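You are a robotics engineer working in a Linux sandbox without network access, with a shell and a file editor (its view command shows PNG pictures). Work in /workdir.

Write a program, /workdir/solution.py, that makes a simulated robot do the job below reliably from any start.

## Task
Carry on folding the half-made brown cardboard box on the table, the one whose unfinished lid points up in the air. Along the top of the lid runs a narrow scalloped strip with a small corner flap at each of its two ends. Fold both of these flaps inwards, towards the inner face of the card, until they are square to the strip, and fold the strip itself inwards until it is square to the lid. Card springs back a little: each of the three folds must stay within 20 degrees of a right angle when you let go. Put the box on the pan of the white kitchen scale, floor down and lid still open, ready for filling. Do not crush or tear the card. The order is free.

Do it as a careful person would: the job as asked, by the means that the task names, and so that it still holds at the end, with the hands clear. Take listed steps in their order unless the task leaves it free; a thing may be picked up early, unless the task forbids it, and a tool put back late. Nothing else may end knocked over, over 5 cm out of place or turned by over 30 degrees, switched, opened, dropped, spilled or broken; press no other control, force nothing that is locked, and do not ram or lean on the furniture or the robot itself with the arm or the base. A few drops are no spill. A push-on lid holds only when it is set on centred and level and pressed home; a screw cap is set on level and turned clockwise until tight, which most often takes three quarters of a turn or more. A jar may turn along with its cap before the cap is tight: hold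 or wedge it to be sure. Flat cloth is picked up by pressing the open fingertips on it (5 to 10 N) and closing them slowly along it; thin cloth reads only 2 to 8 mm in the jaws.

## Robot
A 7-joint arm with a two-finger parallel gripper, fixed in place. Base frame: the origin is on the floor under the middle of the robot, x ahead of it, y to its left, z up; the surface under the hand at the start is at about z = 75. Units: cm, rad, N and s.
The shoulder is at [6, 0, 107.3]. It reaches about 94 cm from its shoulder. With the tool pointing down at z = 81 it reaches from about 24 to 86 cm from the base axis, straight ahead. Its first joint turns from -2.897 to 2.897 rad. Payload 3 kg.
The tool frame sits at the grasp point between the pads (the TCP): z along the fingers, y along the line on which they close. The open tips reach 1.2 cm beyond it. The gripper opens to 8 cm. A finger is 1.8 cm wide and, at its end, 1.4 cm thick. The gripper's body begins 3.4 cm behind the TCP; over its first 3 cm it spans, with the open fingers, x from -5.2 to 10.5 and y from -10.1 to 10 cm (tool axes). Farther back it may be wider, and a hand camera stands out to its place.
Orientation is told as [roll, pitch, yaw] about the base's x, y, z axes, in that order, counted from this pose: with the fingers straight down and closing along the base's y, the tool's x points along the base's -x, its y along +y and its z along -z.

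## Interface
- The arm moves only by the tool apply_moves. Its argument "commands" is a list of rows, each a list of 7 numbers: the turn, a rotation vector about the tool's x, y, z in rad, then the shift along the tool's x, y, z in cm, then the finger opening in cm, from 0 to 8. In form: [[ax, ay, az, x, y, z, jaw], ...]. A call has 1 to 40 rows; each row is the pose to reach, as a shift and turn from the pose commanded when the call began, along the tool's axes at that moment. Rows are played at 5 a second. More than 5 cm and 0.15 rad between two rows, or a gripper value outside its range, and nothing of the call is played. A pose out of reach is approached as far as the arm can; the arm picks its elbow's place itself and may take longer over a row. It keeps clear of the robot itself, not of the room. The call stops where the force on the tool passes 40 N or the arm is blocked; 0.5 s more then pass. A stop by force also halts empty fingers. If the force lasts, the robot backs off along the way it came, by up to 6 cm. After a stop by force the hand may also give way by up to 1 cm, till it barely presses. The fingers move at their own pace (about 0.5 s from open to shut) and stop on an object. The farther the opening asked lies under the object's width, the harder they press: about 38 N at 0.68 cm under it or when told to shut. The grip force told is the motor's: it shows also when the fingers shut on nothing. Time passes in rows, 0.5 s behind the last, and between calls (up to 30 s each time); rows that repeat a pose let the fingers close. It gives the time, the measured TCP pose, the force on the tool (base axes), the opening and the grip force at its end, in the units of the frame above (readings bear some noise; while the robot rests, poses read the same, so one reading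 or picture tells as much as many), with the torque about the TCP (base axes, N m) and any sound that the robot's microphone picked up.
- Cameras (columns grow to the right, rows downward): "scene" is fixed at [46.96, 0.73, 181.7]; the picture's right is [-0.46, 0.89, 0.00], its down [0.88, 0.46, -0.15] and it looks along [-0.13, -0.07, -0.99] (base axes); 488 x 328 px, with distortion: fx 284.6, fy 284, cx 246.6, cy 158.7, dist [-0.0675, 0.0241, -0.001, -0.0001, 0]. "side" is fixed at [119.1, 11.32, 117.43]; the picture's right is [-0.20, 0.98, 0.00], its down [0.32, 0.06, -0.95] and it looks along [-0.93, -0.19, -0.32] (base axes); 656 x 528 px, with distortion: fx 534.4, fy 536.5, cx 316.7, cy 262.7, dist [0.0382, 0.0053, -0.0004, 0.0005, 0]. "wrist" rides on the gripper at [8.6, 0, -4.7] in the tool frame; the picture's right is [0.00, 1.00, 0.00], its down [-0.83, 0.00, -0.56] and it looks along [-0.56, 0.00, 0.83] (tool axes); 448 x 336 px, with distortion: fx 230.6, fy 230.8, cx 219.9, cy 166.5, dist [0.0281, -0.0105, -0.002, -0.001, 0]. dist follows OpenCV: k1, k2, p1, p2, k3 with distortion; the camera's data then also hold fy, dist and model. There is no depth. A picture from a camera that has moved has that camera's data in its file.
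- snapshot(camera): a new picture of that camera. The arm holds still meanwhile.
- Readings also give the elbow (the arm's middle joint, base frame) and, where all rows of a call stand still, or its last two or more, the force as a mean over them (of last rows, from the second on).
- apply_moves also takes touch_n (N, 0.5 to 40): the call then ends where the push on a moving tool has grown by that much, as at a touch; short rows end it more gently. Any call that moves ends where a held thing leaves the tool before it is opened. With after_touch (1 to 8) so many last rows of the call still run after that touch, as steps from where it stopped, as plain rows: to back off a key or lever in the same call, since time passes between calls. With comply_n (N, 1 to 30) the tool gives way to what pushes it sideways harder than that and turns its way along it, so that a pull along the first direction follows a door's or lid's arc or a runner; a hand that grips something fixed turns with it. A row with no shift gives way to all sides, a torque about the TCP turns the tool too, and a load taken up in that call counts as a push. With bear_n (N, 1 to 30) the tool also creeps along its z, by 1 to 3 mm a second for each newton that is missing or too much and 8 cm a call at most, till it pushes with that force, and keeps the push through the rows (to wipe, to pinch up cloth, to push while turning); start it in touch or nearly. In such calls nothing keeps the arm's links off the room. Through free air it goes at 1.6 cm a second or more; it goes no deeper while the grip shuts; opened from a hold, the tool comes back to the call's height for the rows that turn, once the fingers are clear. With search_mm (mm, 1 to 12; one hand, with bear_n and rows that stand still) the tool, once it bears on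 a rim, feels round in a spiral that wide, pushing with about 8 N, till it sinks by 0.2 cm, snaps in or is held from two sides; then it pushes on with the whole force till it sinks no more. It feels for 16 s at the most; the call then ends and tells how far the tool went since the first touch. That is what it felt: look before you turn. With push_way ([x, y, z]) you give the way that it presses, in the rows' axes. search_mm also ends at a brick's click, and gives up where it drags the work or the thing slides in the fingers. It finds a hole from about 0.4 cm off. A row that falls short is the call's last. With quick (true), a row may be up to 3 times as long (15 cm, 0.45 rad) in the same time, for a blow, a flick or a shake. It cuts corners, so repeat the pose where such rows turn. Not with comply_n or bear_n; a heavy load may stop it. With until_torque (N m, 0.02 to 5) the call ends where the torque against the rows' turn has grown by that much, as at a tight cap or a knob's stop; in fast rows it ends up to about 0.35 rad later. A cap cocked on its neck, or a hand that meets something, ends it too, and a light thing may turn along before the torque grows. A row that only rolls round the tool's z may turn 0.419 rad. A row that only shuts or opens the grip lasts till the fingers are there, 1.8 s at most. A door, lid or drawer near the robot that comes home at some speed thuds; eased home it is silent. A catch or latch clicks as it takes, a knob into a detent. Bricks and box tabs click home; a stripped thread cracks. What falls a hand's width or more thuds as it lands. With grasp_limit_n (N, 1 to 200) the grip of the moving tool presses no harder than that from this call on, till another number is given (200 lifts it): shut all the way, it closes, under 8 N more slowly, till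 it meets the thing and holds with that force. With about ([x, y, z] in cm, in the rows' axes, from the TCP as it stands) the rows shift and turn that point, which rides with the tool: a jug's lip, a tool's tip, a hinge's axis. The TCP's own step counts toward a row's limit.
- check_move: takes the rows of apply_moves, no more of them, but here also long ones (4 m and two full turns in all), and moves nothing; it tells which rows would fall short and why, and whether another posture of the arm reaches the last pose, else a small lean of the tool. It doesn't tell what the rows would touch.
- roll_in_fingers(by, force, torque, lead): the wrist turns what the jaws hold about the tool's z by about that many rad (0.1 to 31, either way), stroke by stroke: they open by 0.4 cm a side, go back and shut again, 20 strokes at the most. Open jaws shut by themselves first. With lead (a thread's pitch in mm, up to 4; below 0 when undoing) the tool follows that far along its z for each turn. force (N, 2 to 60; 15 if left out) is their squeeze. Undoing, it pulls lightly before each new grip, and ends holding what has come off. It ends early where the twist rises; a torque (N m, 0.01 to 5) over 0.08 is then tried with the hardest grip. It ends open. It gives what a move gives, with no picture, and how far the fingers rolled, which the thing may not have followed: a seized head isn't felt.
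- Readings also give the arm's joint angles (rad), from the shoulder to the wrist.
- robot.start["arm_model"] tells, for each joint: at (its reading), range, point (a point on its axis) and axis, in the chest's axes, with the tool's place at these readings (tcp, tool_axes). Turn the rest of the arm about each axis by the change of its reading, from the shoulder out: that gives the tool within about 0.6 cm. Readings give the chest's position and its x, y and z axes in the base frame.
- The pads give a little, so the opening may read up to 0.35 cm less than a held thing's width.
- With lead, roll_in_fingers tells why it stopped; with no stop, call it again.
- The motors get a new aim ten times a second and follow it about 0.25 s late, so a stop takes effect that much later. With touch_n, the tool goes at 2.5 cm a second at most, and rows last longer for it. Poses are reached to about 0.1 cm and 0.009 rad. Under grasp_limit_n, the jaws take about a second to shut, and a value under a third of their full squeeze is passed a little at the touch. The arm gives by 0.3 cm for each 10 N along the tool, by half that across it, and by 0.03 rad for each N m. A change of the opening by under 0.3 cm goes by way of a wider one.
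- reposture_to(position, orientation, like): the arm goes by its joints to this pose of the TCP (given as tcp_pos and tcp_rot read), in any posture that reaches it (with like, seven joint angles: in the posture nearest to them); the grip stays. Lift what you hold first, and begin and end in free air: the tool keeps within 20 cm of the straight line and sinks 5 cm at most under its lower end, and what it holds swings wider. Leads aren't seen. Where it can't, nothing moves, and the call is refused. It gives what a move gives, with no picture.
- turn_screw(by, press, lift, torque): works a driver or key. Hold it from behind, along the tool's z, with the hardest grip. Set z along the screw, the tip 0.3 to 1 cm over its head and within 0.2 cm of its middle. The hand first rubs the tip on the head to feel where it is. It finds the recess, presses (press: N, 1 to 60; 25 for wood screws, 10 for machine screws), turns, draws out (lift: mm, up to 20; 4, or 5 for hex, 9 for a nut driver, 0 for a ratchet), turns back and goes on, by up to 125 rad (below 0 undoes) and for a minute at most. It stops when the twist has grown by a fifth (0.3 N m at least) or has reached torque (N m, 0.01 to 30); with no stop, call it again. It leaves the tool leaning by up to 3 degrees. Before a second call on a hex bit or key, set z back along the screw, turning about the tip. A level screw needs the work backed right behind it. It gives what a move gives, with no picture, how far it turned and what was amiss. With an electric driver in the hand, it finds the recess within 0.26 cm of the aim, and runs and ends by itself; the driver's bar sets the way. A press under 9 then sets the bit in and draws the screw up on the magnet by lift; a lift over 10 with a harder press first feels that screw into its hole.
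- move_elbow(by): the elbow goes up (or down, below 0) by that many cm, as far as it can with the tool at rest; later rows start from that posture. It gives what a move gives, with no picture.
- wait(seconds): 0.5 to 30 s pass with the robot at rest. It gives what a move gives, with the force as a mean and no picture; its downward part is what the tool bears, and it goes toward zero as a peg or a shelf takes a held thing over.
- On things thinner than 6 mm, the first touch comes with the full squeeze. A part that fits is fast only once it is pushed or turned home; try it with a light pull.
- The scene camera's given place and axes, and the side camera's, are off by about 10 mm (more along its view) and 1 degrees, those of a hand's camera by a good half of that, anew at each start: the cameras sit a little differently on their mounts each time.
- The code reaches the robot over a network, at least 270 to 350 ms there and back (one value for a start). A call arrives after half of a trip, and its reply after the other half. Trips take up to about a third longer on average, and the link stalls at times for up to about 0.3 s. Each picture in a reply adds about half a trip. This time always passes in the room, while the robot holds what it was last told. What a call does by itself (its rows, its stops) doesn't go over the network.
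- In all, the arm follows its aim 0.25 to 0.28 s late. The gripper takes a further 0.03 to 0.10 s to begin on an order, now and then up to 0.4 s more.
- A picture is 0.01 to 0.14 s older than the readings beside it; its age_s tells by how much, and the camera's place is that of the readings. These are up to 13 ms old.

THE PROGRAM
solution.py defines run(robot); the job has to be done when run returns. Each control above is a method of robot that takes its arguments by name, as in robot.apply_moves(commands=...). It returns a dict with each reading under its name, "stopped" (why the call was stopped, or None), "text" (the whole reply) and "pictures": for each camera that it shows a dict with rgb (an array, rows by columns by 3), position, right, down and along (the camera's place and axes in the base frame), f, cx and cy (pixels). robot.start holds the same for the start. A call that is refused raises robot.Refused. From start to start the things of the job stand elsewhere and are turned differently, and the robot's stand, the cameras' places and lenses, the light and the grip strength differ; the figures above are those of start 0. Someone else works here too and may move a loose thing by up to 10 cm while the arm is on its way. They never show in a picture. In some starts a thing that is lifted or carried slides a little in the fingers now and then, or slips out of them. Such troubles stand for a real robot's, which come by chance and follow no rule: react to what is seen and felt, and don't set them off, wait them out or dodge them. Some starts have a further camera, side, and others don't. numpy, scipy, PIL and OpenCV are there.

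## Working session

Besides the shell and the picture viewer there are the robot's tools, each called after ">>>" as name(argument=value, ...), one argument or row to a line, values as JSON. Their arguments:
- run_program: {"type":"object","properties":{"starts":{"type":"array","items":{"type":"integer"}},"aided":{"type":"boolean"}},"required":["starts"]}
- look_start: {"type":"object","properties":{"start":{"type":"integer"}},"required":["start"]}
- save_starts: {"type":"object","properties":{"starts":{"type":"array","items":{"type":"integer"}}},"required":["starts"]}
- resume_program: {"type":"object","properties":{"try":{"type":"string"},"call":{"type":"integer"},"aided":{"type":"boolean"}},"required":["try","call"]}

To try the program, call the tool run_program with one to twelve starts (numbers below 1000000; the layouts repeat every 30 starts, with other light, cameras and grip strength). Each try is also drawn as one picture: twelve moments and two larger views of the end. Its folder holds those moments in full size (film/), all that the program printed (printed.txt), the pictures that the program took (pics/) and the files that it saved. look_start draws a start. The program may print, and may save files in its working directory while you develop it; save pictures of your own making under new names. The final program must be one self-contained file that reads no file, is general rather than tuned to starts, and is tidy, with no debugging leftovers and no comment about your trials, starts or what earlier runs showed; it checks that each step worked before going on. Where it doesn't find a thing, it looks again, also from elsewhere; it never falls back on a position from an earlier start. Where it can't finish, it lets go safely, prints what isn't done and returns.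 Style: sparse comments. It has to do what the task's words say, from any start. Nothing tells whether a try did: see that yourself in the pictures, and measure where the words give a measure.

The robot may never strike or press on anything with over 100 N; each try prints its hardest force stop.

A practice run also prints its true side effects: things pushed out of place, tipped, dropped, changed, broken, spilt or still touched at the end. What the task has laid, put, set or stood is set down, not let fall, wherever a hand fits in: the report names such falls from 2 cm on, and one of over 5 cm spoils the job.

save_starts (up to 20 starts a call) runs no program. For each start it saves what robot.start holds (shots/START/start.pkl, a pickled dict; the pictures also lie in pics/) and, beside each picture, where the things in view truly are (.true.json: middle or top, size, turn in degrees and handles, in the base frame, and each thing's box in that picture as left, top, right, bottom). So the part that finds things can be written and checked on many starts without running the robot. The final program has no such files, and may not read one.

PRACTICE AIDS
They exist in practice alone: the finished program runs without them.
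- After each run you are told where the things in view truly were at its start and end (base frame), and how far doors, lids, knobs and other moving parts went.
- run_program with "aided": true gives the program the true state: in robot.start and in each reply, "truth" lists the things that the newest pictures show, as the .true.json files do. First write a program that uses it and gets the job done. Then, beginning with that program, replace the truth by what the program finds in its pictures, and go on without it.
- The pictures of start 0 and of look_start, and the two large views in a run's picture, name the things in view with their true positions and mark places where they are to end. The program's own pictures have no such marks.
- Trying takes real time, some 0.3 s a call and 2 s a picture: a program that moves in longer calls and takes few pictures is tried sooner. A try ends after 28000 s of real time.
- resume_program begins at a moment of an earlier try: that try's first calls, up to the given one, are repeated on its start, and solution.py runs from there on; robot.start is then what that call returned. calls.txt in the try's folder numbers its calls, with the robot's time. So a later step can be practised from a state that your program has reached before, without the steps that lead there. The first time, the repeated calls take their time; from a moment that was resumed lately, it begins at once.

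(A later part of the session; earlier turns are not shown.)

View /tmp/a.png

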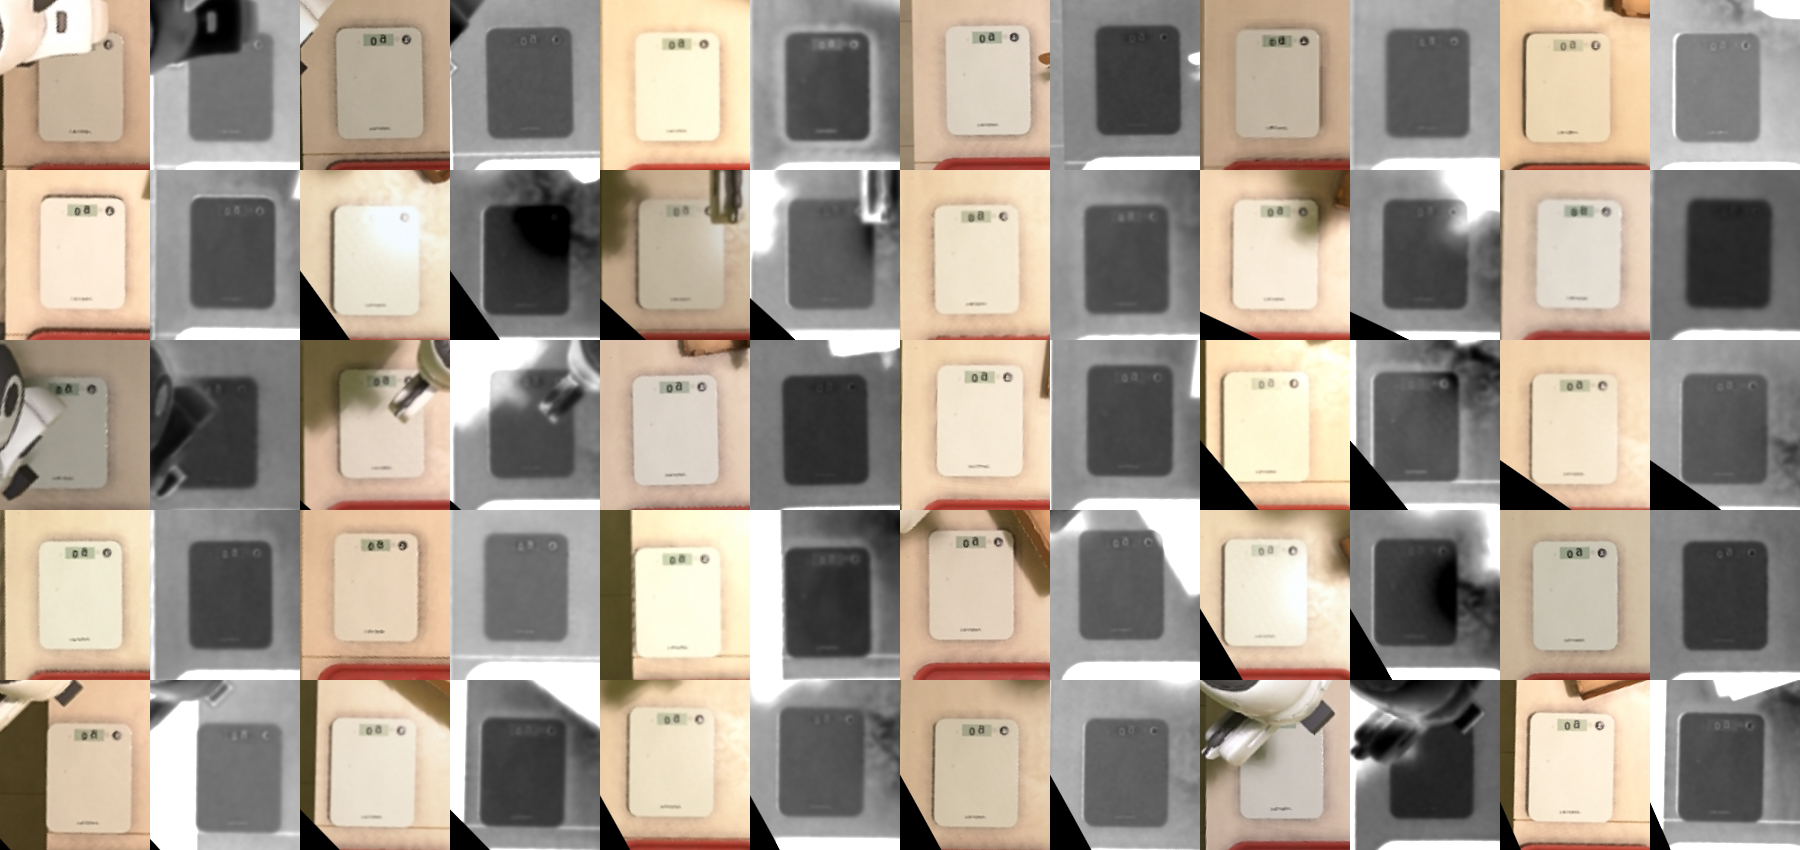

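```bash
cd /workdir/dev && ls -la && cat 10_base.py 20_arm.py 25_view.py
```

```text
total 80
drwxr-xr-x 3 agent agent 4096 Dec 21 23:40 .
drwxr-xr-x 7 agent agent 4096 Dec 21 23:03 ..
-rw-r--r-- 1 agent agent  968 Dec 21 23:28 10_base.py
-rw-r--r-- 1 agent agent 4278 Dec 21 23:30 20_arm.py
-rw-r--r-- 1 agent agent 2724 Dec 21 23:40 25_view.py
-rw-r--r-- 1 agent agent 5542 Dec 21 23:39 30_box.py
-rw-r--r-- 1 agent agent 8662 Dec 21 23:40 35_fit.py
-rw-r--r-- 1 agent agent 5441 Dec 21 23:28 collect.py
-rw-r--r-- 1 agent agent 1213 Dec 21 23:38 ld.py
-rw-r--r-- 1 agent agent 1620 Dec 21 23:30 mock.py
drwxr-xr-x 2 agent agent 4096 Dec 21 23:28 old
-rw-r--r-- 1 agent agent  582 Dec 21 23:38 t1.py
-rw-r--r-- 1 agent agent 1159 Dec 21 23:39 t2.py
-rw-r--r-- 1 agent agent 1388 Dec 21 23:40 t3.py
-rw-r--r-- 1 agent agent  863 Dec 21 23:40 t4.py
"""Fold the corner flaps and the top strip of the box's lid, then set the box on the kitchen scale.

Units are cm and rad. The box frame has its origin in the middle of the floor, x towards the
front wall and z up; the lid rises from the back wall.
"""
import cv2
import numpy as np
from scipy import ndimage
from scipy.spatial.transform import Rotation

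TABLE = 75.0
UP = np.array([0.0, 0.0, 1.0])
deg = np.radians


class Setback(Exception):
    """A step went wrong; the hand is to get clear and the scene is to be looked at anew."""


def turn(vector):
    return Rotation.from_rotvec(np.asarray(vector, float)).as_matrix()


def rotvec(matrix):
    return Rotation.from_matrix(matrix).as_rotvec()


def unit(v):
    return np.asarray(v, float) / np.linalg.norm(v)


def wrap(angle):
    return (angle + np.pi) % (2 * np.pi) - np.pi


def level(angle):
    return np.array([np.cos(angle), np.sin(angle), 0.0])


def bearing(v):
    return np.arctan2(v[1], v[0])


# ---------------------------------------------------------------- the arm

TOOL_DOWN = np.diag([-1.0, 1.0, -1.0])
SHOULDER = np.array([6.0, 0.0, 107.3])
HEADING_MID, HEADING_SPAN = 0.785, 2.862
CLEAR = TABLE + 31.0


def tool_axes(z, y):
    z = unit(z)
    y = unit(y - (y @ z) * z)
    return np.column_stack([np.cross(y, z), y, z])


def to_polar(pose):
    """Radius, bearing, height, heading within the last joint's range, and tilt."""
    p, R = pose
    axis = np.cross(-UP, R[:, 2])
    tilt = axis * np.arccos(np.clip(-R[2, 2], -1, 1)) / max(np.linalg.norm(axis), 1e-9)
    way = p - SHOULDER
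    yaw = bearing((turn(-tilt) @ R @ TOOL_DOWN)[:, 0])
    heading = wrap(yaw - bearing(way) - HEADING_MID) + HEADING_MID
    return np.array([np.hypot(way[0], way[1]), bearing(way), p[2], heading, tilt[0], tilt[1]])


def from_polar(v):
    p = SHOULDER * [1, 1, 0] + v[0] * level(v[1]) + v[2] * UP
    return p, turn([v[4], v[5], 0]) @ turn((v[1] + v[3]) * UP) @ TOOL_DOWN


def wrist_room(poses):
    """How far the last joint stays from its stops along a path; below 0 if it can't follow."""
    headings = np.unwrap([to_polar(pose)[3] for pose in poses])
    return HEADING_SPAN - np.abs(headings - HEADING_MID).max()


def shifted(pose, by):
    return pose[0] + by, pose[1]


class Arm:
    def __init__(self, robot):
        self.robot = robot
        self.read(robot.start)
        self.jaw = float(np.clip(self.width, 0, 8))

    def read(self, reply):
        self.pose = (np.array(reply["tcp_pos"], float),
                     Rotation.from_euler("xyz", reply["tcp_rot"]).as_matrix() @ TOOL_DOWN)
        self.width = reply["grip_width"]

    def row(self, pose):
        p, R = self.pose
        return [*map(float, rotvec(R.T @ pose[1])), *map(float, R.T @ (pose[0] - p)), self.jaw]

    def follow(self, poses, step=4.0, swing=0.13, touch=None):
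        """Move through the poses. Returns True if the move ended at a touch."""
        todo, (p, R) = [], self.pose
        for q, Q in poses:
            w = rotvec(R.T @ Q)
            n = max(1, int(np.ceil(max(np.linalg.norm(q - p) / step, np.linalg.norm(w) / swing))))
            todo += [(p + (q - p) * i / n, R @ turn(w * i / n)) for i in range(1, n + 1)]
            p, R = q, Q
        while todo:
            rows = []
            while todo and len(rows) < 40 and (not rows or np.linalg.norm(rows[-1][:3]) < 2.8):
                last = todo.pop(0)
                rows.append(self.row(last))
            try:
                reply = self.robot.apply_moves(commands=rows, **({"touch_n": touch} if touch else {}))
            except self.robot.Refused as refusal:
                raise Setback(f"a move was refused: {refusal}")
            self.read(reply)
            if reply["stopped"] and touch and "force" in reply["stopped"]:
                return True
            if reply["stopped"]:
                raise Setback(f"a move was stopped: {reply['stopped']}")
            if np.linalg.norm(self.pose[0] - last[0]) > 1.0 or np.linalg.norm(self.row(last)[:3]) > 0.08:
                raise Setback("a move fell short")
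        return False

    def grip(self, opening):
        self.jaw = float(opening)
        for _ in range(3):
            self.read(self.robot.apply_moves(commands=[[0, 0, 0, 0, 0, 0, self.jaw]], grasp_limit_n=15))
            if abs(self.width - opening) < 0.3:
                return
        raise Setback(f"the fingers stopped at {self.width} cm")

    def route(self, goal):
        """Poses that lead to the goal above everything on the table."""
        a, b = to_polar(self.pose), to_polar(goal)
        a[2], b[2] = max(a[2], CLEAR), max(b[2], CLEAR)
        n = int(np.ceil(max(abs(b[3] - a[3]), 2 * abs(b[1] - a[1]), 0.1) / 0.5))
        poses = [from_polar(a + (b - a) * i / n) for i in range(n + 1)]
        return poses[int(self.pose[0][2] >= CLEAR):] + [goal] * int(goal[0][2] < CLEAR)

    def travel(self, goal, jaw=None):
        if jaw is not None:
            self.jaw = float(jaw)
        self.follow(self.route(goal), step=4.5, swing=0.14)

    def reaches(self, poses):
        try:
            return "fall short" not in self.robot.check_move(commands=[self.row(p) for p in poses])["text"]
        except self.robot.Refused:
            return False


# ---------------------------------------------------------------- pictures

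class View:
    """A picture with its camera. A mount error is a shift and a turn in the camera's own axes."""

    def __init__(self, picture, jaw=None):
        self.origin = np.array(picture["position"], float)
        self.axes = np.column_stack([picture["right"], picture["down"], picture["along"]])
        self.focal = np.array([picture["f"], picture.get("fy", picture["f"])])
        self.centre = np.array([picture["cx"], picture["cy"]])
        self.dist = picture.get("dist", np.zeros(5))
        self.rgb = np.asarray(picture["rgb"], np.float32)
        self.free = np.ones(self.rgb.shape[:2], np.float32)
        if jaw is not None:
            rows, columns = np.indices(self.free.shape)
            x, y = (columns - self.centre[0]) / self.focal[0], (rows - self.centre[1]) / self.focal[1]
            self.free[(y > 0.24) & (np.abs(x) > 0.05 * jaw - 0.08)] = 0
        self.free[:2] = self.free[-2:] = self.free[:, :2] = self.free[:, -2:] = 0

        # Redness tells card from table and scale in light and shade alike.
        soft = cv2.GaussianBlur(self.rgb, (0, 0), 0.8) + 6
        self.red, yellow = np.log(soft[..., 0] / soft[..., 1]), np.log(soft[..., 1] / soft[..., 2])
        self.light = cv2.GaussianBlur(self.rgb.mean(2), (0, 0), 0.5)
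        self.glare = np.clip((soft[..., 0] - 250) / 8, 0, 1)
        plain = (self.red > -0.05) & (self.red < 0.24) & (self.light > 40) & (self.glare == 0)
        self.table_red = np.percentile(self.red[plain], 65) if plain.sum() > 500 else 0.12
        self.card = (np.clip((self.red - self.table_red - 0.05) / 0.08, 0, 1)
                     * np.clip((0.35 - self.red + yellow) / 0.15, 0, 1)).astype(np.float32)
        self.features = np.dstack([self.light / 60, np.minimum(self.red, 0.55) / 0.15]).astype(np.float32)

    def eye(self, mount):
        return self.origin + self.axes @ mount[:3]

    def project(self, points, mount):
        q = (points - self.eye(mount)) @ (self.axes @ turn(mount[3:]))
        depth = np.maximum(q[..., 2], 0.5)
        x, y = np.clip(q[..., 0] / depth, -1.6, 1.6), np.clip(q[..., 1] / depth, -1.6, 1.6)
        k1, k2, p1, p2, k3 = self.dist
        r2 = x * x + y * y
        gain = 1 + r2 * (k1 + r2 * (k2 + r2 * k3))
        return self.centre + self.focal * np.stack([x * gain + 2 * p1 * x * y + p2 * (r2 + 2 * x * x),
                                                    y * gain + 2 * p2 * x * y + p1 * (r2 + 2 * y * y)], -1)


def sample(image, pixels):
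    """Interpolated values at an array of pixels with two leading axes; 0 outside the picture."""
    return cv2.remap(image, pixels.astype(np.float32), None, cv2.INTER_LINEAR)
```

```bash
cd /workdir/dev && cat 30_box.py 35_fit.py
```

```text
# ---------------------------------------------------------------- the box

X, Y, Z, YAW, ROLL, PITCH, WALL, LID, STRIP, FLAP_L, FLAP_R, SKIRT_L, SKIRT_R = range(13)
FLAP = {-1: FLAP_L, 1: FLAP_R}
SKIRT = {-1: SKIRT_L, 1: SKIRT_R}
HALF_DEPTH, HALF_WIDTH, HEIGHT = 6.0, 8.0, 7.0
BACK_HALF, LID_HALF, STRIP_HALF = 7.85, 8.35, 8.2
LID_LENGTH, STRIP_WIDTH = 12.3, 4.2


def half_made(x, y, yaw):
    return np.array([x, y, TABLE, yaw, 0, 0, *deg([-10.5, 0, 30, 10, 10, 0, 0])])


def box_axes(box):
    return turn([box[ROLL], box[PITCH], 0]) @ turn(box[YAW] * UP)


def panel_frames(box):
    """For each panel an origin on its crease, the way across the crease and the way along it."""
    ex, ey, ez = box_axes(box).T
    frames = {"floor": (box[:3], ex, ey),
              "front": (box[:3] + HALF_DEPTH * ex, ez, ey)}
    origin, lean = box[:3] - HALF_DEPTH * ex, 0.0
    for name, joint, length in (("back", WALL, HEIGHT), ("lid", LID, LID_LENGTH), ("strip", STRIP, 0)):
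        lean += box[joint]
        across = np.sin(lean) * ex + np.cos(lean) * ez
        frames[name] = origin, across, ey
        origin = origin + length * across
    for side in (-1, 1):
        frames["side", side] = box[:3] + side * HALF_WIDTH * ey, ez, ex
        for name, parent, half, angle in (("tab", "back", BACK_HALF, deg(93)),
                                          ("skirt", "lid", LID_HALF, box[SKIRT[side]]),
                                          ("flap", "strip", STRIP_HALF, box[FLAP[side]])):
            origin, along, _ = frames[parent]
            across = np.cos(angle) * side * ey + np.sin(angle) * np.cross(ey, along)
            frames[name, side] = origin + side * half * ey, across, along
    return frames


def changed(box, joint, angle):
    box = box.copy()
    box[joint] = angle
    return box


def scallops(start, end, count):
    return [(4.0 + 0.45 * (1 - (2 * (t % 1) - 1) ** 2), start + (end - start) * t / count)
            for t in np.linspace(0, count, 6 * count + 1)]


def oblong(start, end, half):
    return [(start, -half), (end, -half), (end, half), (start, half)]


class Panel:
    """A flat piece of card with points along its outline; `plain` sides are no visible edges."""

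    def __init__(self, name, outline, spacing, plain=(), weight=1.0):
        self.name, self.outline, self.weight = name, np.array(outline, float), weight
        points, ways = [], []
        for i, (a, b) in enumerate(zip(self.outline, np.roll(self.outline, -1, 0))):
            n = max(1, round(np.linalg.norm(b - a) / spacing))
            if i not in [k % len(outline) for k in plain]:
                points += [a + (b - a) * (k + 0.5) / n for k in range(n)]
                ways += [unit(b - a)] * n
        self.points, self.ways = np.reshape(points, (-1, 2)), np.reshape(ways, (-1, 2))
        self.raster = np.zeros((300, 300), np.uint8)
        cv2.fillPoly(self.raster, [np.int32(np.round(self.outline * 10 + 150))], 1)


FLAP_OUTLINE = [(0, 0.1), (3.9, 0.15), (4.3, 0.7), (4.48, 1.6), (4.35, 2.6), (3.95, 3.5), (3.0, 4.05),
                (1.5, 4.25), (0, 4.0)]
PANELS = [Panel("floor", oblong(-HALF_DEPTH, HALF_DEPTH, HALF_WIDTH), 0.8, weight=0.6),
          Panel("front", oblong(0, HEIGHT, HALF_WIDTH), 0.7, plain=[3]),
          Panel("back", oblong(0, HEIGHT, BACK_HALF), 0.7, plain=[1, 3], weight=0.6),
          Panel("lid", oblong(0, LID_LENGTH, LID_HALF), 0.6, plain=[0, 2, 3]),
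          Panel("strip", [(0, -STRIP_HALF), *scallops(-STRIP_HALF, STRIP_HALF, 5), (0, STRIP_HALF)], 0.5, plain=[-1])]
for _side in (-1, 1):
    PANELS += [Panel(("side", _side), oblong(0, HEIGHT, HALF_DEPTH), 0.7, plain=[2, 3]),
               Panel(("tab", _side), [(0, 0.2), (5.6, 0.2), (5.6, 3.8), (4.3, 3.8), (4.3, 6.9), (0, 6.9)], 0.7,
                     plain=[0, 1, 2, 3, 5], weight=0.5),
               Panel(("skirt", _side), [(0, 0.1), *scallops(0.15, 12.15, 4), (0, 12.2)], 0.5, plain=[-1]),
               Panel(("flap", _side), FLAP_OUTLINE, 0.4, plain=[-1])]
OWNER = np.concatenate([[i] * len(panel.points) for i, panel in enumerate(PANELS)]).astype(int)
EDGE_POINTS = np.vstack([panel.points for panel in PANELS])
EDGE_WAYS = np.vstack([panel.ways for panel in PANELS])
EDGE_WEIGHT = np.array([panel.weight for panel in PANELS])[OWNER]


def placed(box):
    """Origin and the two axes of every panel, as one array."""
    frames = panel_frames(box)
    return np.array([frames[panel.name] for panel in PANELS])


def edge_points(frames, local=EDGE_POINTS):
    return frames[OWNER, 0] + np.einsum("ni,nij->nj", local, frames[OWNER, 1:])


def hidden(points, frames, eye):
    """Which points lie behind card as seen from the eye."""
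    rays, behind = points - eye, np.zeros(len(points), bool)
    for panel, (origin, u, v) in zip(PANELS, frames):
        normal = np.cross(u, v)
        slope = rays @ normal
        t = ((origin - eye) @ normal) / np.where(np.abs(slope) < 1e-9, 1e-9, slope)
        cell = np.clip((eye - origin + t[:, None] * rays) @ np.array([u, v]).T * 10 + 150.5, 0, 299).astype(int)
        behind |= (t > 0) & (t < 0.985) & (panel.raster[cell[:, 1], cell[:, 0]] > 0)
    return behind


def silhouette(view, frames, mount):
    mask = np.zeros(view.rgb.shape[:2], np.uint8)
    corners = [frame[0] + panel.outline @ frame[1:] for panel, frame in zip(PANELS, frames)]
    pixels = np.int32(view.project(np.vstack(corners), mount) * 16)
    for polygon in np.split(pixels, np.cumsum([len(c) for c in corners])[:-1]):
        cv2.fillPoly(mask, [polygon], 1, shift=4)
    return mask


# ---------------------------------------------------------------- finding the box

MOUNT_SPREAD = np.array([0.5, 0.5, 0.5, 0.009, 0.009, 0.009])
NO_ERROR = np.zeros(6)
FLAT_SPREAD = np.array([5, 5, 0.02, 0.5, 0.002, 0.002, *deg([6, 4, 10, 10, 10, 2, 2])])
LOOSE_SPREAD = np.array([5, 5, 1.0, 0.5, 0.1, 0.1, *FLAT_SPREAD[WALL:]])
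TOP = np.array([panel.name == "strip" or panel.name[0] == "flap" for panel in PANELS])[OWNER]


def inner_points(box):
    """Points spread over the walls and the lid."""
    points = []
    for panel, frame in zip(PANELS, placed(box)):
        if panel.name in ("front", "back", "lid", "strip") or panel.name[0] in ("side", "skirt"):
            low, high = panel.outline.min(0) + 0.8, panel.outline.max(0) - 0.8
            axes = [np.linspace(a, b, max(2, round((b - a) / 2.5) + 1)) for a, b in zip(low, high)]
            points.append(frame[0] + np.stack(np.meshgrid(*axes), -1).reshape(-1, 2) @ frame[1:])
    return np.vstack(points)


def overlap(views, box, mount):
    """Agreement of the box's silhouettes with the card in the pictures; 1 is all card."""
    frames, gain = placed(box), 0.0
    for view in views:
        inside = silhouette(view, frames, mount) > 0
        weight = 23.0 * (view.focal[0] / np.linalg.norm(frames[2, 0] + 8 * UP - view.origin)) ** 2 * 12
        gain += ((2 * view.card[inside] - 1 + view.glare[inside]).clip(max=1) @ view.free[inside]) / weight
    return gain / len(views)


def climb(score, start, steps, rounds=3):
    """Pattern search along the given steps, halving them each round."""
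    best, top = start, score(start)
    for scale in 0.5 ** np.arange(rounds):
        for _ in range(8):
            before = top
            for step in steps:
                for trial in (best + scale * step, best - scale * step):
                    value = score(trial)
                    if value > top:
                        best, top = trial, value
                        break
            if top == before:
                break
    return best, top


def rough_boxes(views, mount, shape, centre, radius, count):
    """Places, best first, where a box with the folds of `shape` fills the card seen in the views."""
    cell, margin = 1.25, 14
    reach = int(radius / cell) + margin
    ticks = cell * np.arange(-reach, reach + 1)
    ground = np.stack([*np.meshgrid(centre[0] + ticks, centre[1] + ticks), np.zeros((len(ticks),) * 2)], -1)
    shape = np.array([0, 0, shape[Z], 0, 0, 0, *shape[WALL:]])
    points = inner_points(shape)
    storey = np.round(points[:, 2] / cell).astype(int)
    volume = {}
    for k in set(storey):
        pixels = [view.project(ground + k * cell * UP, mount) for view in views]
        volume[k] = sum(sample((view.card - 0.35) * view.free, p) for view, p in zip(views, pixels))
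    size = len(ticks) - 2 * margin
    yaws = deg(np.arange(0, 360, 10))
    scores = np.zeros((len(yaws), size, size), np.float32)
    for layer, yaw in zip(scores, yaws):
        cells = np.clip(np.round(points @ turn(yaw * UP).T / cell).astype(int) + margin, 0, 2 * margin)
        for (i, j, _), k in zip(cells, storey):
            layer += volume[k][j:j + size, i:i + size]
    places = ground[margin:-margin, margin:-margin]
    distance = np.hypot(places[..., 0], places[..., 1])
    scores[:, (distance < 22) | (distance > 95)] = -np.inf
    peaks = np.argwhere((scores == ndimage.maximum_filter(scores, (7, 5, 5), mode=("wrap", "nearest", "nearest"))) & (scores > 0))
    peaks = peaks[np.argsort(-scores[tuple(peaks.T)])[:count]]
    steps = np.eye(13)[[X, Y, YAW]] * [[1.0], [1.0], [0.1]]
    found = [climb(lambda b: overlap(views, b, mount), np.array([*places[j, i, :2], shape[Z], yaws[k], *shape[ROLL:]]),
                   steps, 2) for k, j, i in peaks]
    return sorted(found, key=lambda pair: -pair[1])


class Edges:
    """The box's visible edge points in one view, each with the nearest good edge in the picture."""

    def __init__(self, view, box, mount, reach, wanted=None):
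        frames = placed(box)
        points = edge_points(frames)
        pixels = view.project(points, mount)
        tangent = view.project(edge_points(frames, EDGE_POINTS + 0.1 * EDGE_WAYS), mount) - pixels
        tangent /= np.linalg.norm(tangent, axis=1, keepdims=True) + 1e-9
        normal = tangent[:, ::-1] * [1, -1]
        mask = silhouette(view, frames, mount).astype(np.float32)
        ahead, behind = sample(mask, np.stack([pixels + 2.2 * normal, pixels - 2.2 * normal])) > 0.5
        normal[ahead & ~behind] *= -1
        keep = (ahead | behind) & (sample(view.free, pixels[None])[0] > 0.99)
        keep &= ~hidden(points, frames, view.eye(mount)) & (True if wanted is None else wanted)
        self.view, self.index = view, np.flatnonzero(keep)
        self.normal, self.outer = normal[keep], (ahead != behind)[keep]
        self.weight = EDGE_WEIGHT[keep] * np.where(self.outer, 1.0, 0.4)
        self.target, self.strength = pixels[keep], np.zeros(keep.sum())
        if not keep.any():
            return

        offsets = np.arange(-reach - 4, reach + 5.0)
        line = pixels[keep, None] + offsets[:, None] * self.normal[:, None]
        profile = sum(sample(view.features, line + k * tangent[keep, None]) for k in (-1, 0, 1)) / 3
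        slope = np.linalg.norm(profile[:, 4:-2] - profile[:, 2:-4], axis=2)
        left, middle, right = slope[:, :-2], slope[:, 1:-1], slope[:, 2:]
        red = profile[:, 1:, 1] + profile[:, :-1, 1]
        drop = (red[:, 1:-6] - red[:, 6:-1]) / 2
        inside = sample(view.card, line)[:, 2:-6]
        gate = np.where(self.outer[:, None], np.clip(np.abs(drop) / 0.6, 0, 1) * (0.2 + 0.8 * inside), 1)
        good = gate * middle / (middle + 0.4) * (middle >= left) * (middle >= right)
        good *= sample(view.free, line)[:, 4:-4]
        where = offsets[4:-4] + 0.5 * (left - right) / np.minimum(left - 2 * middle + right, -1e-6)
        near = good * np.exp(-0.5 * (offsets[4:-4] / (0.6 * reach)) ** 2)
        pick = np.arange(len(line)), near.argmax(1)
        self.strength = good[pick]
        self.offset = np.where(self.strength > 0, where[pick], 0)
        self.target = pixels[keep] + self.offset[:, None] * self.normal

    def residuals(self, points, mount):
        return np.sum((self.view.project(points[self.index], mount) - self.target) * self.normal, 1)

    def support(self):
        """From 0 to 1 for each point: how well an edge in the picture bears it out."""
        if not len(self.index):
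            return self.strength
        return np.clip(self.strength / 0.5, 0, 1) * np.exp(-0.5 * (self.offset / 1.5) ** 2)


def refine(views, box, spread, mount, mount_information, reaches, wanted=None):
    """Fit the box and the camera's mount to the edges. Returns both, and their information matrix."""
    state = np.concatenate([box, mount])
    mean = state.copy()
    prior = np.zeros((19, 19))
    prior[:13, :13], prior[13:, 13:] = np.diag(spread ** -2.0), mount_information
    for reach in reaches:
        edges = [Edges(view, state[:13], state[13:], reach, wanted) for view in views]
        weight = np.concatenate([e.weight * e.strength for e in edges]) * 0.25

        def residuals(s):
            points = edge_points(placed(s[:13]))
            return np.concatenate([e.residuals(points, s[13:]) for e in edges])

        r = residuals(state)
        jacobian = np.column_stack([(residuals(state + d) - r) / 1e-4 for d in 1e-4 * np.eye(19)])
        step = np.zeros(19)
        for _ in range(5):
            w = weight / (1 + ((r + jacobian @ step) / max(0.7, 0.25 * reach)) ** 2)
            information = prior + jacobian.T @ (w[:, None] * jacobian)
            step = np.linalg.solve(information, prior @ (mean - state) - jacobian.T @ (w * r))
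        state = state + step
    return state[:13], state[13:], information


def outline_match(view, box, mount):
    """Share of the box's silhouette that the picture bears out."""
    edges = Edges(view, box, mount, 3)
    return edges.support()[edges.outer].sum() / max(edges.outer.sum(), 25)


def evidence(views, box, mount, wanted=None):
    edges = [Edges(view, box, mount, 3, wanted) for view in views]
    return sum(e.weight @ (e.support() - 0.3) for e in edges) / len(views) + 250 * overlap(views, box, mount)


def scan_folds(views, box, mount):
    """Try the whole range of each of the three folds."""
    for joint, angles in ((STRIP, range(0, 100, 5)), (FLAP_L, range(-10, 130, 7)), (FLAP_R, range(-10, 130, 7))):
        trials = [box] + [changed(box, joint, deg(angle)) for angle in angles]
        box = max(trials, key=lambda trial: evidence(views, trial, mount, TOP))
    return box
```

```bash
cd /workdir/dev && cat collect.py ld.py t3.py mock.py
```

```text
import pickle, time
def view_pose(centre, heading, out=14.0, height=40.0):
    way = centre - SHOULDER
    R = turn((bearing(way) + heading) * UP) @ TOOL_DOWN
    p = centre + R[:, 0] * (out - 8.6) + (height - 4.7) * UP
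    lean = turn(np.cross(level(bearing(way)), UP) * np.clip((np.hypot(*way[:2]) - 55) / 55, 0, 0.4))
    pivot = centre + 15 * UP
    return pivot + lean @ (p - pivot), lean @ R

class Rec:
    def __init__(s, robot):
        s.r = robot; s.start = robot.start; s.Refused = robot.Refused; s.T = {}; s.log = []; s.note(robot.start); s.tag = 'start'
    def note(s, o):
        for t in o.get('truth') or []: s.T[t['name']] = dict(t, t=time.time())
        return o
    def __getattr__(s, n):
        return lambda **k: s.note(getattr(s.r, n)(**k))
    def shot(s, arm, cam='wrist'):
        o = s.snapshot(camera=cam)
        s.log.append(dict(tag=s.tag, cam=cam, pic=o['pictures'][cam], pose=arm.pose, width=arm.width, T=dict(s.T), box=s.box(), seen=[t['name'] for t in o['truth']]))
    def box(s):
        T = s.T; b = T['half-folded box']; g = lambda n, d: T[n]['now'] if n in T else d
        ax = T['front lid skirt']['axis']; yaw = deg(b['yaw']); y2 = bearing(ax) - np.pi / 2
        yaw += wrap(y2 - yaw) / 2
        return np.array([*b['centre'], yaw, 0, 0, *deg([g('back wall', 79.5) - 90, g('lid panel', 0), g('front lid skirt', 30), g('left lid corner flap', 10), g('right lid corner flap', 10), g('left lid skirt', 0), g('right lid skirt', 0)])])

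def run(robot):
    r = Rec(robot); arm = Arm(r)
    try: job(r, arm)
    finally: pickle.dump(dict(start={k: v for k, v in robot.start.items()}, log=r.log), open('rec.pkl', 'wb'))

def job(r, arm):
    def survey(tag):
        r.tag = tag; box = r.box(); c = box[:3] - 4 * level(box[YAW])
        hs = [-1.2, .8, 2.8]
        if to_polar(arm.pose)[3] > .8: hs.reverse()
        for h in hs:
            arm.travel(view_pose(c, h), jaw=8); r.shot(arm)
        box = r.box(); print(tag, box[:3].round(1), np.degrees(box[3:]).round(1)); return box
    def pick(options):
        for o in sorted(options, key=lambda o: -wrist_room(o)):
            if arm.reaches(arm.route(o[0]) + o[1::max(1, len(o) // 6)] + o[-1:]): return o
            print('not reached', wrist_room(o))
        raise Setback('reach')
    box = survey('s0')
    for side in (1, -1):
        def pose(angle, flip, lift=0.0, h=3.0):
            o, across, along = panel_frames(changed(box, FLAP[side], angle))['flap', side]
            return o + h * along + 2.9 * across + lift * UP, tool_axes(-along, flip * np.cross(across, along))
        a0 = box[FLAP[side]]
        path = pick([[pose(a0, f, h=10), pose(a0, f)] + [pose(a, f, .3) for a in [*np.linspace(a0, deg(103), 18), deg(96), deg(90)]] for f in (1, -1)])
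        arm.travel(path[0], jaw=5); r.tag = 'pre%d' % side; r.shot(arm)
        arm.follow([path[1]], step=1.5); r.tag = 'at%d' % side; r.shot(arm)
        arm.grip(0); arm.follow(path[2:]); arm.grip(3)
        arm.follow([shifted(arm.pose, -7 * arm.pose[1][:, 2])], step=2)
        box = survey('f%d' % side)
    def pose(angle, flip, lift=0.0):
        o, across, along = panel_frames(changed(box, STRIP, angle))['strip']
        return o + STRIP_WIDTH * across + (1.2 + lift) * UP, tool_axes(-UP, flip * along)
    a0 = box[STRIP]
    path = pick([[pose(a0, f, 6), pose(a0, f, .5)] + [pose(a, f) for a in np.linspace(a0, deg(92), 18)] for f in (1, -1)])
    arm.travel(path[0]); arm.grip(0); r.tag = 'prestrip'; r.shot(arm)
    arm.follow(path[1:], step=1.5); print('pressed', np.degrees(r.box()[6:]).round(1))
    arm.follow([shifted(arm.pose, 6 * UP)], step=1)
    box = survey('strip')
    pan = np.array(r.T['kitchen scale pan']['top']); syaw = deg(r.T['kitchen scale pan']['yaw'])
    r.tag = 'scale'; r.shot(arm, 'scene')
    arm.travel(view_pose(pan, 0.0, out=16)); r.shot(arm)
    pan = np.array(r.T['kitchen scale pan']['top']); box = r.box()
    def hold(c, yaw, flip): return c + 6 * level(yaw) + 6 * UP, tool_axes(-UP, flip * level(yaw))
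    opts = []
    for flip in (1, -1):
        for goal in (syaw + np.pi / 2, syaw - np.pi / 2):
            d = wrap(goal - box[YAW]); ex = level(box[YAW]); g = hold(box[:3], box[YAW], flip)
            a, b = box[:3] + 4 * UP, pan + 2.2 * UP
            p = [shifted(g, 22 * UP + 4 * ex), shifted(g, 6 * UP + 4 * ex), shifted(g, 3 * UP), g]
            p += [hold(a + (b - a) * t, box[YAW] + d * min(1, t / .7), flip) for t in np.linspace(0, 1, 11)] + [hold(pan, goal, flip)]
            if wrist_room(p) > .25: opts.append((abs(d), p, goal))
    for _, p, goal in sorted(opts, key=lambda o: o[0]):
        if arm.reaches(arm.route(p[0]) + p[1:]): break
        print('carry not reached')
    arm.travel(p[0], jaw=5); arm.follow(p[1:4], step=2); r.tag = 'atwall'; r.shot(arm)
    arm.grip(0); arm.follow([p[4]], step=.7); r.tag = 'lifted'; r.shot(arm); print('w', arm.width)
    arm.follow(p[5:-1], step=2, swing=.07); r.tag = 'over'; r.shot(arm); r.shot(arm, 'scene'); print('w', arm.width, r.box()[:3])
    arm.follow([shifted(p[-1], .6 * UP)], step=.4); print(arm.follow([shifted(p[-1], -.5 * UP)], step=.1, touch=2.5), arm.pose[0] - p[-1][0])
    arm.grip(4); ex = level(goal)
    arm.follow([shifted(arm.pose, v) for v in (3 * UP, 6 * UP + 3 * ex, 22 * UP + 3 * ex)], step=2)
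    box = survey('end')
    for i in range(3):
        r.wait(seconds=30); r.snapshot(camera='wrist'); print(np.degrees(r.box()[6:]).round(1))
import pickle, json, glob, sys, os, numpy as np, cv2
np.set_printoptions(precision=2, suppress=True, linewidth=200)
for f in sorted(glob.glob('/workdir/dev/[1-4][0-9]_*.py')): exec(compile(open(f).read(), f, 'exec'))
def shot(n):
    d = pickle.load(open(f'/workdir/shots/{n}/start.pkl', 'rb')); T = {}
    for f in glob.glob(f'/workdir/shots/{n}/pics/*.true.json'):
        for t in json.load(open(f))['things']: T[t['name']] = t
    b = T['half-folded box']; v = np.array(T['right lid corner flap']['handles'][0]) - T['left lid corner flap']['handles'][0]
    yaw = deg(b['yaw']); yaw += np.clip(wrap(bearing(v) - np.pi / 2 - yaw), -.008, .008)
    return d, T, half_made(*b['centre'][:2], yaw)
def rec(name): return pickle.load(open(glob.glob(f'/workdir/runs/{name}*/rec.pkl')[0], 'rb'))
def save(ims, cols, name='/tmp/a.png'):
    ims = [np.clip(i, 0, 255).astype(np.uint8) for i in ims]; ims = [np.dstack([i] * 3) if i.ndim == 2 else i for i in ims]
    h, w = ims[0].shape[:2]; ims = [cv2.resize(i, (w, h)) for i in ims]
    while len(ims) % cols: ims.append(np.zeros_like(ims[0]))
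    cv2.imwrite(name, np.vstack([np.hstack(ims[i:i + cols]) for i in range(0, len(ims), cols)])[..., ::-1])
M0 = np.zeros(6)
from ld import *
import time
def overlay(v,box,mount,k=2):
    im=cv2.resize(np.clip(v.rgb,0,255).astype(np.uint8),None,fx=k,fy=k,interpolation=cv2.INTER_CUBIC); e=Edges(v,box,mount,3); px=v.project(edge_points(placed(box))[e.index],mount)
    for p,s,o in zip(px,e.support(),e.outer): cv2.circle(im,tuple(np.int32(((p+.5)*k-.5)*16)),20,((0,0,255) if o else (0,255,255)) if s>.5 else (255,0,255),-1,shift=4)
    return im
def surveys(name):
    L=rec(name)['log']; out=[]
    for tag in('s0','f1','f-1','strip','end'):
        l=[x for x in L if x['tag']==tag]
        if len(l)==3: out.append((tag,[View(x['pic'],x['width']) for x in l],l[-1]['box']))
    return out
def err(b,t):
    d=b-t; d[YAW]=wrap(d[YAW]); C=panel_frames(b)['strip'][0]-panel_frames(t)['strip'][0]
    return 'xyz %s yaw %5.1f ang %s C %s'%(d[:3],np.degrees(d[3]),np.degrees(d[6:11]).round(1),box_axes(t).T@C)
if __name__=='__main__':
  ims=[]
  for name in ('009_start9','009_start19'):
    for tag,V,t in surveys(name):
        t0=time.time()
        b,m,I=refine(V,t,FLAT_SPREAD,M0,np.diag(MOUNT_SPREAD**-2),[14,10,7,5,3,3,3])
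        print(name,tag,err(b,t),'m',m[:3],np.degrees(m[3:]),[round(outline_match(v,b,m),2) for v in V],round(overlap(V,b,m),2),round(time.time()-t0,1))
        if (name,tag) in(('009_start9','s0'),('009_start19','strip')): ims+=[overlay(v,b,m)[:520,150:750] for v in V]
  save(ims,3)
import pickle, json, glob, sys, os, runpy, numpy as np
from scipy.spatial.transform import Rotation as Ro
R0 = np.diag([-1., 1, -1])
class Mock:
    class Refused(Exception): pass
    def __init__(s, n):
        s.start = pickle.load(open(f'/workdir/shots/{n}/start.pkl', 'rb')); T = {}
        for f in glob.glob(f'/workdir/shots/{n}/pics/*.true.json'):
            for t in json.load(open(f))['things']: T[t['name']] = t
        s.start['truth'] = list(T.values()); s.p = np.array(s.start['tcp_pos']); s.R = Ro.from_euler('xyz', s.start['tcp_rot']).as_matrix() @ R0; s.w = 8; s.rows = 0
    def rep(s): return dict(s.start, tcp_pos=list(s.p), tcp_rot=list(Ro.from_matrix(s.R @ R0).as_euler('xyz')), grip_width=s.w)
    def apply_moves(s, commands, **k):
        assert 1 <= len(commands) <= 40; last = np.zeros(7); json.dumps(commands)
        for r in map(np.array, commands):
            assert np.linalg.norm(r[3:6] - last[3:6]) <= 5 and (Ro.from_rotvec(last[:3]).inv() * Ro.from_rotvec(r[:3])).magnitude() <= .15 and 0 <= r[6] <= 8; last = r
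        s.p = s.p + s.R @ last[3:6]; s.R = s.R @ Ro.from_rotvec(last[:3]).as_matrix(); s.w = last[6]; s.rows += len(commands); return s.rep()
    def check_move(s, commands): assert len(commands) <= 40; return dict(text='every row is in reach')
    def snapshot(s, camera): return dict(pictures={camera: s.start['pictures'][camera]}, truth=s.start['truth'])
    def wait(s, seconds): return s.rep()
if __name__ == '__main__':
    os.chdir('/tmp')
    for n in sys.argv[1:]:
        m = Mock(int(n)); runpy.run_path('/workdir/solution.py')['run'](m); print('rows', m.rows)
```

```bash
cd /workdir/dev && cat t4.py; ls /workdir/runs; ls /workdir/runs/009_start9; cat /workdir/runs/009_start9/calls.txt | head -80; python3 - <<'E'
import json,glob
for f in sorted(glob.glob('/workdir/shots/0/pics/*.true.json'))[:1]:
    print(f)
    for t in json.load(open(f))['things']: print(t)
E
```

```text
from t3 import *
ims=[]
for n in range(30):
    d,T,box=shot(n); out=[]
    for cam in('scene','side'):
        v=View(d['pictures'][cam]); t0=time.time()
        f=rough_boxes([v],M0,half_made(0,0,0),np.array([30,0,0]),90,8)
        b,s=f[0]; far=[x[1] for x in f if np.linalg.norm(x[0][:2]-box[:2])>12]
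        out.append('%s e %.1f yaw %4.0f s %.2f other %.2f t %.1f'%(cam,np.linalg.norm(b[:2]-box[:2]),np.degrees(wrap(b[3]-box[3])),s,max(far+[-9]),time.time()-t0))
    print(n,*out)
    v=View(d['pictures']['scene']); p=T['kitchen scale pan']; ex=level(deg(p['yaw'])); ey=np.cross(UP,ex)
    u,w=np.meshgrid(np.arange(-15,15,1/5),np.arange(-19,15,1/5)); px=v.project(np.array(p['top'])+u[...,None]*ex+w[...,None]*ey,M0)
    g=cv2.GaussianBlur(v.rgb,(0,0),.8)+6
    ims+=[sample(v.rgb,px),np.dstack([sample(np.log(g[...,0]/g[...,2]),px)*500]*3)]
save(ims,12)
003_start3
004_start3
005_start2
006_start2
007_start2
008_start19
008_start6
008_start9
009_start19
009_start6
009_start9
calls.txt
film
film.png
pics
printed.txt
rec.pkl
solution.py
1 2.3 s apply_moves
2 2.6 s snapshot
3 6.6 s apply_moves
4 6.9 s snapshot
5 11.1 s apply_moves
6 11.4 s snapshot
7 12.0 s check_move
8 14.2 s apply_moves
9 14.6 s snapshot
10 16.6 s apply_moves
11 16.9 s snapshot
12 21.1 s apply_moves
13 25.9 s apply_moves
14 27.2 s apply_moves
15 28.9 s apply_moves
16 33.9 s apply_moves
17 34.2 s snapshot
18 38.4 s apply_moves
19 38.8 s snapshot
20 42.8 s apply_moves
21 43.1 s snapshot
22 43.6 s check_move
23 45.7 s apply_moves
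24 46.0 s snapshot
25 48.0 s apply_moves
26 48.3 s snapshot
27 52.5 s apply_moves
28 57.5 s apply_moves
29 59.0 s apply_moves
30 60.6 s apply_moves
31 64.8 s apply_moves
32 65.2 s snapshot
33 69.2 s apply_moves
34 69.5 s snapshot
35 73.7 s apply_moves
36 74.1 s snapshot
37 74.6 s check_move
38 79.7 s apply_moves
39 85.5 s apply_moves
40 85.8 s snapshot
41 91.2 s apply_moves
42 93.2 s apply_moves
43 97.5 s apply_moves
44 97.8 s snapshot
45 101.8 s apply_moves
46 102.1 s snapshot
47 106.3 s apply_moves
48 106.6 s snapshot
49 107.2 s snapshot
50 111.7 s apply_moves
51 112.1 s snapshot
52 112.6 s check_move
53 117.2 s apply_moves
54 120.8 s apply_moves
55 121.1 s snapshot
56 125.1 s apply_moves
57 127.2 s apply_moves
58 127.5 s snapshot
59 134.5 s apply_moves
60 134.9 s snapshot
61 135.4 s snapshot
62 137.4 s apply_moves
63 139.7 s apply_moves
64 140.9 s apply_moves
65 144.3 s apply_moves
66 147.9 s apply_moves
67 148.2 s snapshot
68 152.4 s apply_moves
69 152.8 s snapshot
70 156.8 s apply_moves
71 157.1 s snapshot
72 188.2 s wait
73 188.5 s snapshot
74 219.5 s wait
75 219.8 s snapshot
76 250.8 s wait
77 251.1 s snapshot
/workdir/shots/0/pics/000_scene.true.json
{'name': 'right lid corner flap', 'centre': [41.8, -2.5, 95.9], 'handles': [[43.0, -1.8, 95.9]], 'moves': 'turns', 'axis': [-0.21, 0.26, -0.94], 'pivot': [39.9, -3.6, 96.1], 'now': 10.0, 'shut_open': [90.0, 0.0], 'box': [240, 174, 245, 189]}
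{'name': 'left lid corner flap', 'centre': [25.9, -15.7, 95.9], 'handles': [[25.0, -16.7, 95.9]], 'moves': 'turns', 'axis': [0.21, -0.26, 0.94], 'pivot': [27.3, -14.1, 96.1], 'now': 10.0, 'shut_open': [90.0, 0.0], 'box': [224, 111, 233, 125]}
{'name': 'front lid skirt', 'centre': [33.6, -8.8, 96.0], 'handles': [[33.9, -9.2, 97.3]], 'moves': 'turns', 'axis': [0.77, 0.64, 0.0], 'pivot': [33.1, -8.3, 94.0], 'now': 30.0, 'shut_open': [90.0, 0.0], 'box': [228, 122, 244, 174]}
{'name': 'half-folded box', 'centre': [39.2, -15.6, 75.0], 'size': [12.0, 16.0, 0.1], 'yaw': -50.0, 'tilt': 0, 'foot_top_z': [75.0, 75.1], 'box': [197, 140, 234, 185]}
{'name': 'kitchen scale pan', 'top': [65.5, 10.0, 76.8], 'size': [14.6, 14.0], 'yaw': -90.0}
{'name': 'lid right locking tongue', 'centre': [41.5, -1.8, 92.2], 'moves': 'turns', 'axis': [-0.12, 0.14, 0.98], 'pivot': [42.4, -1.0, 92.2], 'now': -0.0, 'shut_open': [11.0, 0.0]}
{'name': 'right lid skirt', 'centre': [42.0, -2.5, 87.5], 'handles': [[43.0, -1.6, 88.0]], 'moves': 'turns', 'axis': [0.12, -0.14, -0.98], 'pivot': [40.3, -3.8, 88.0], 'now': -0.0, 'shut_open': [90.0, 0.0], 'box': [238, 175, 247, 191]}
{'name': 'lid panel', 'centre': [33.8, -9.1, 88.0], 'handles': [[33.2, -8.4, 93.2]], 'moves': 'turns', 'axis': [0.77, 0.64, 0.0], 'pivot': [34.6, -10.0, 81.9], 'now': -0.0, 'shut_open': [90.0, 0.0], 'box': [229, 132, 240, 179]}
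{'name': 'kitchen scale tare button', 'centre': [55.1, 4.5, 76.9], 'handles': [[55.1, 4.5, 77.1]], 'moves': 'slides', 'axis': [0.0, 0.0, -1.0], 'now': -0.0, 'shut_open': [0.0, 0.2]}
{'name': 'back right locking tongue', 'centre': [43.1, -7.8, 79.4], 'moves': 'turns', 'axis': [-0.64, 0.77, 0.0], 'pivot': [43.1, -7.8, 80.7], 'now': -0.0, 'shut_open': [25.0, 0.0]}
{'name': 'back right corner flap', 'centre': [42.6, -7.6, 78.8], 'handles': [[44.0, -9.5, 79.4]], 'moves': 'turns', 'axis': [0.12, -0.14, -0.98], 'pivot': [41.0, -5.5, 78.5], 'now': 93.0, 'shut_open': [90.0, 0.0]}
{'name': 'kitchen scale', 'centre': [63.7, 10.0, 75.9], 'size': [17.0, 22.0, 1.8], 'yaw': -90.0, 'tilt': 0, 'foot_top_z': [75.0, 76.8], 'box': [212, 218, 274, 292]}
{'name': 'lid left locking tongue', 'centre': [25.2, -15.3, 92.2], 'moves': 'turns', 'axis': [0.12, -0.14, -0.98], 'pivot': [24.3, -16.0, 92.2], 'now': -0.0, 'shut_open': [11.0, 0.0]}
```

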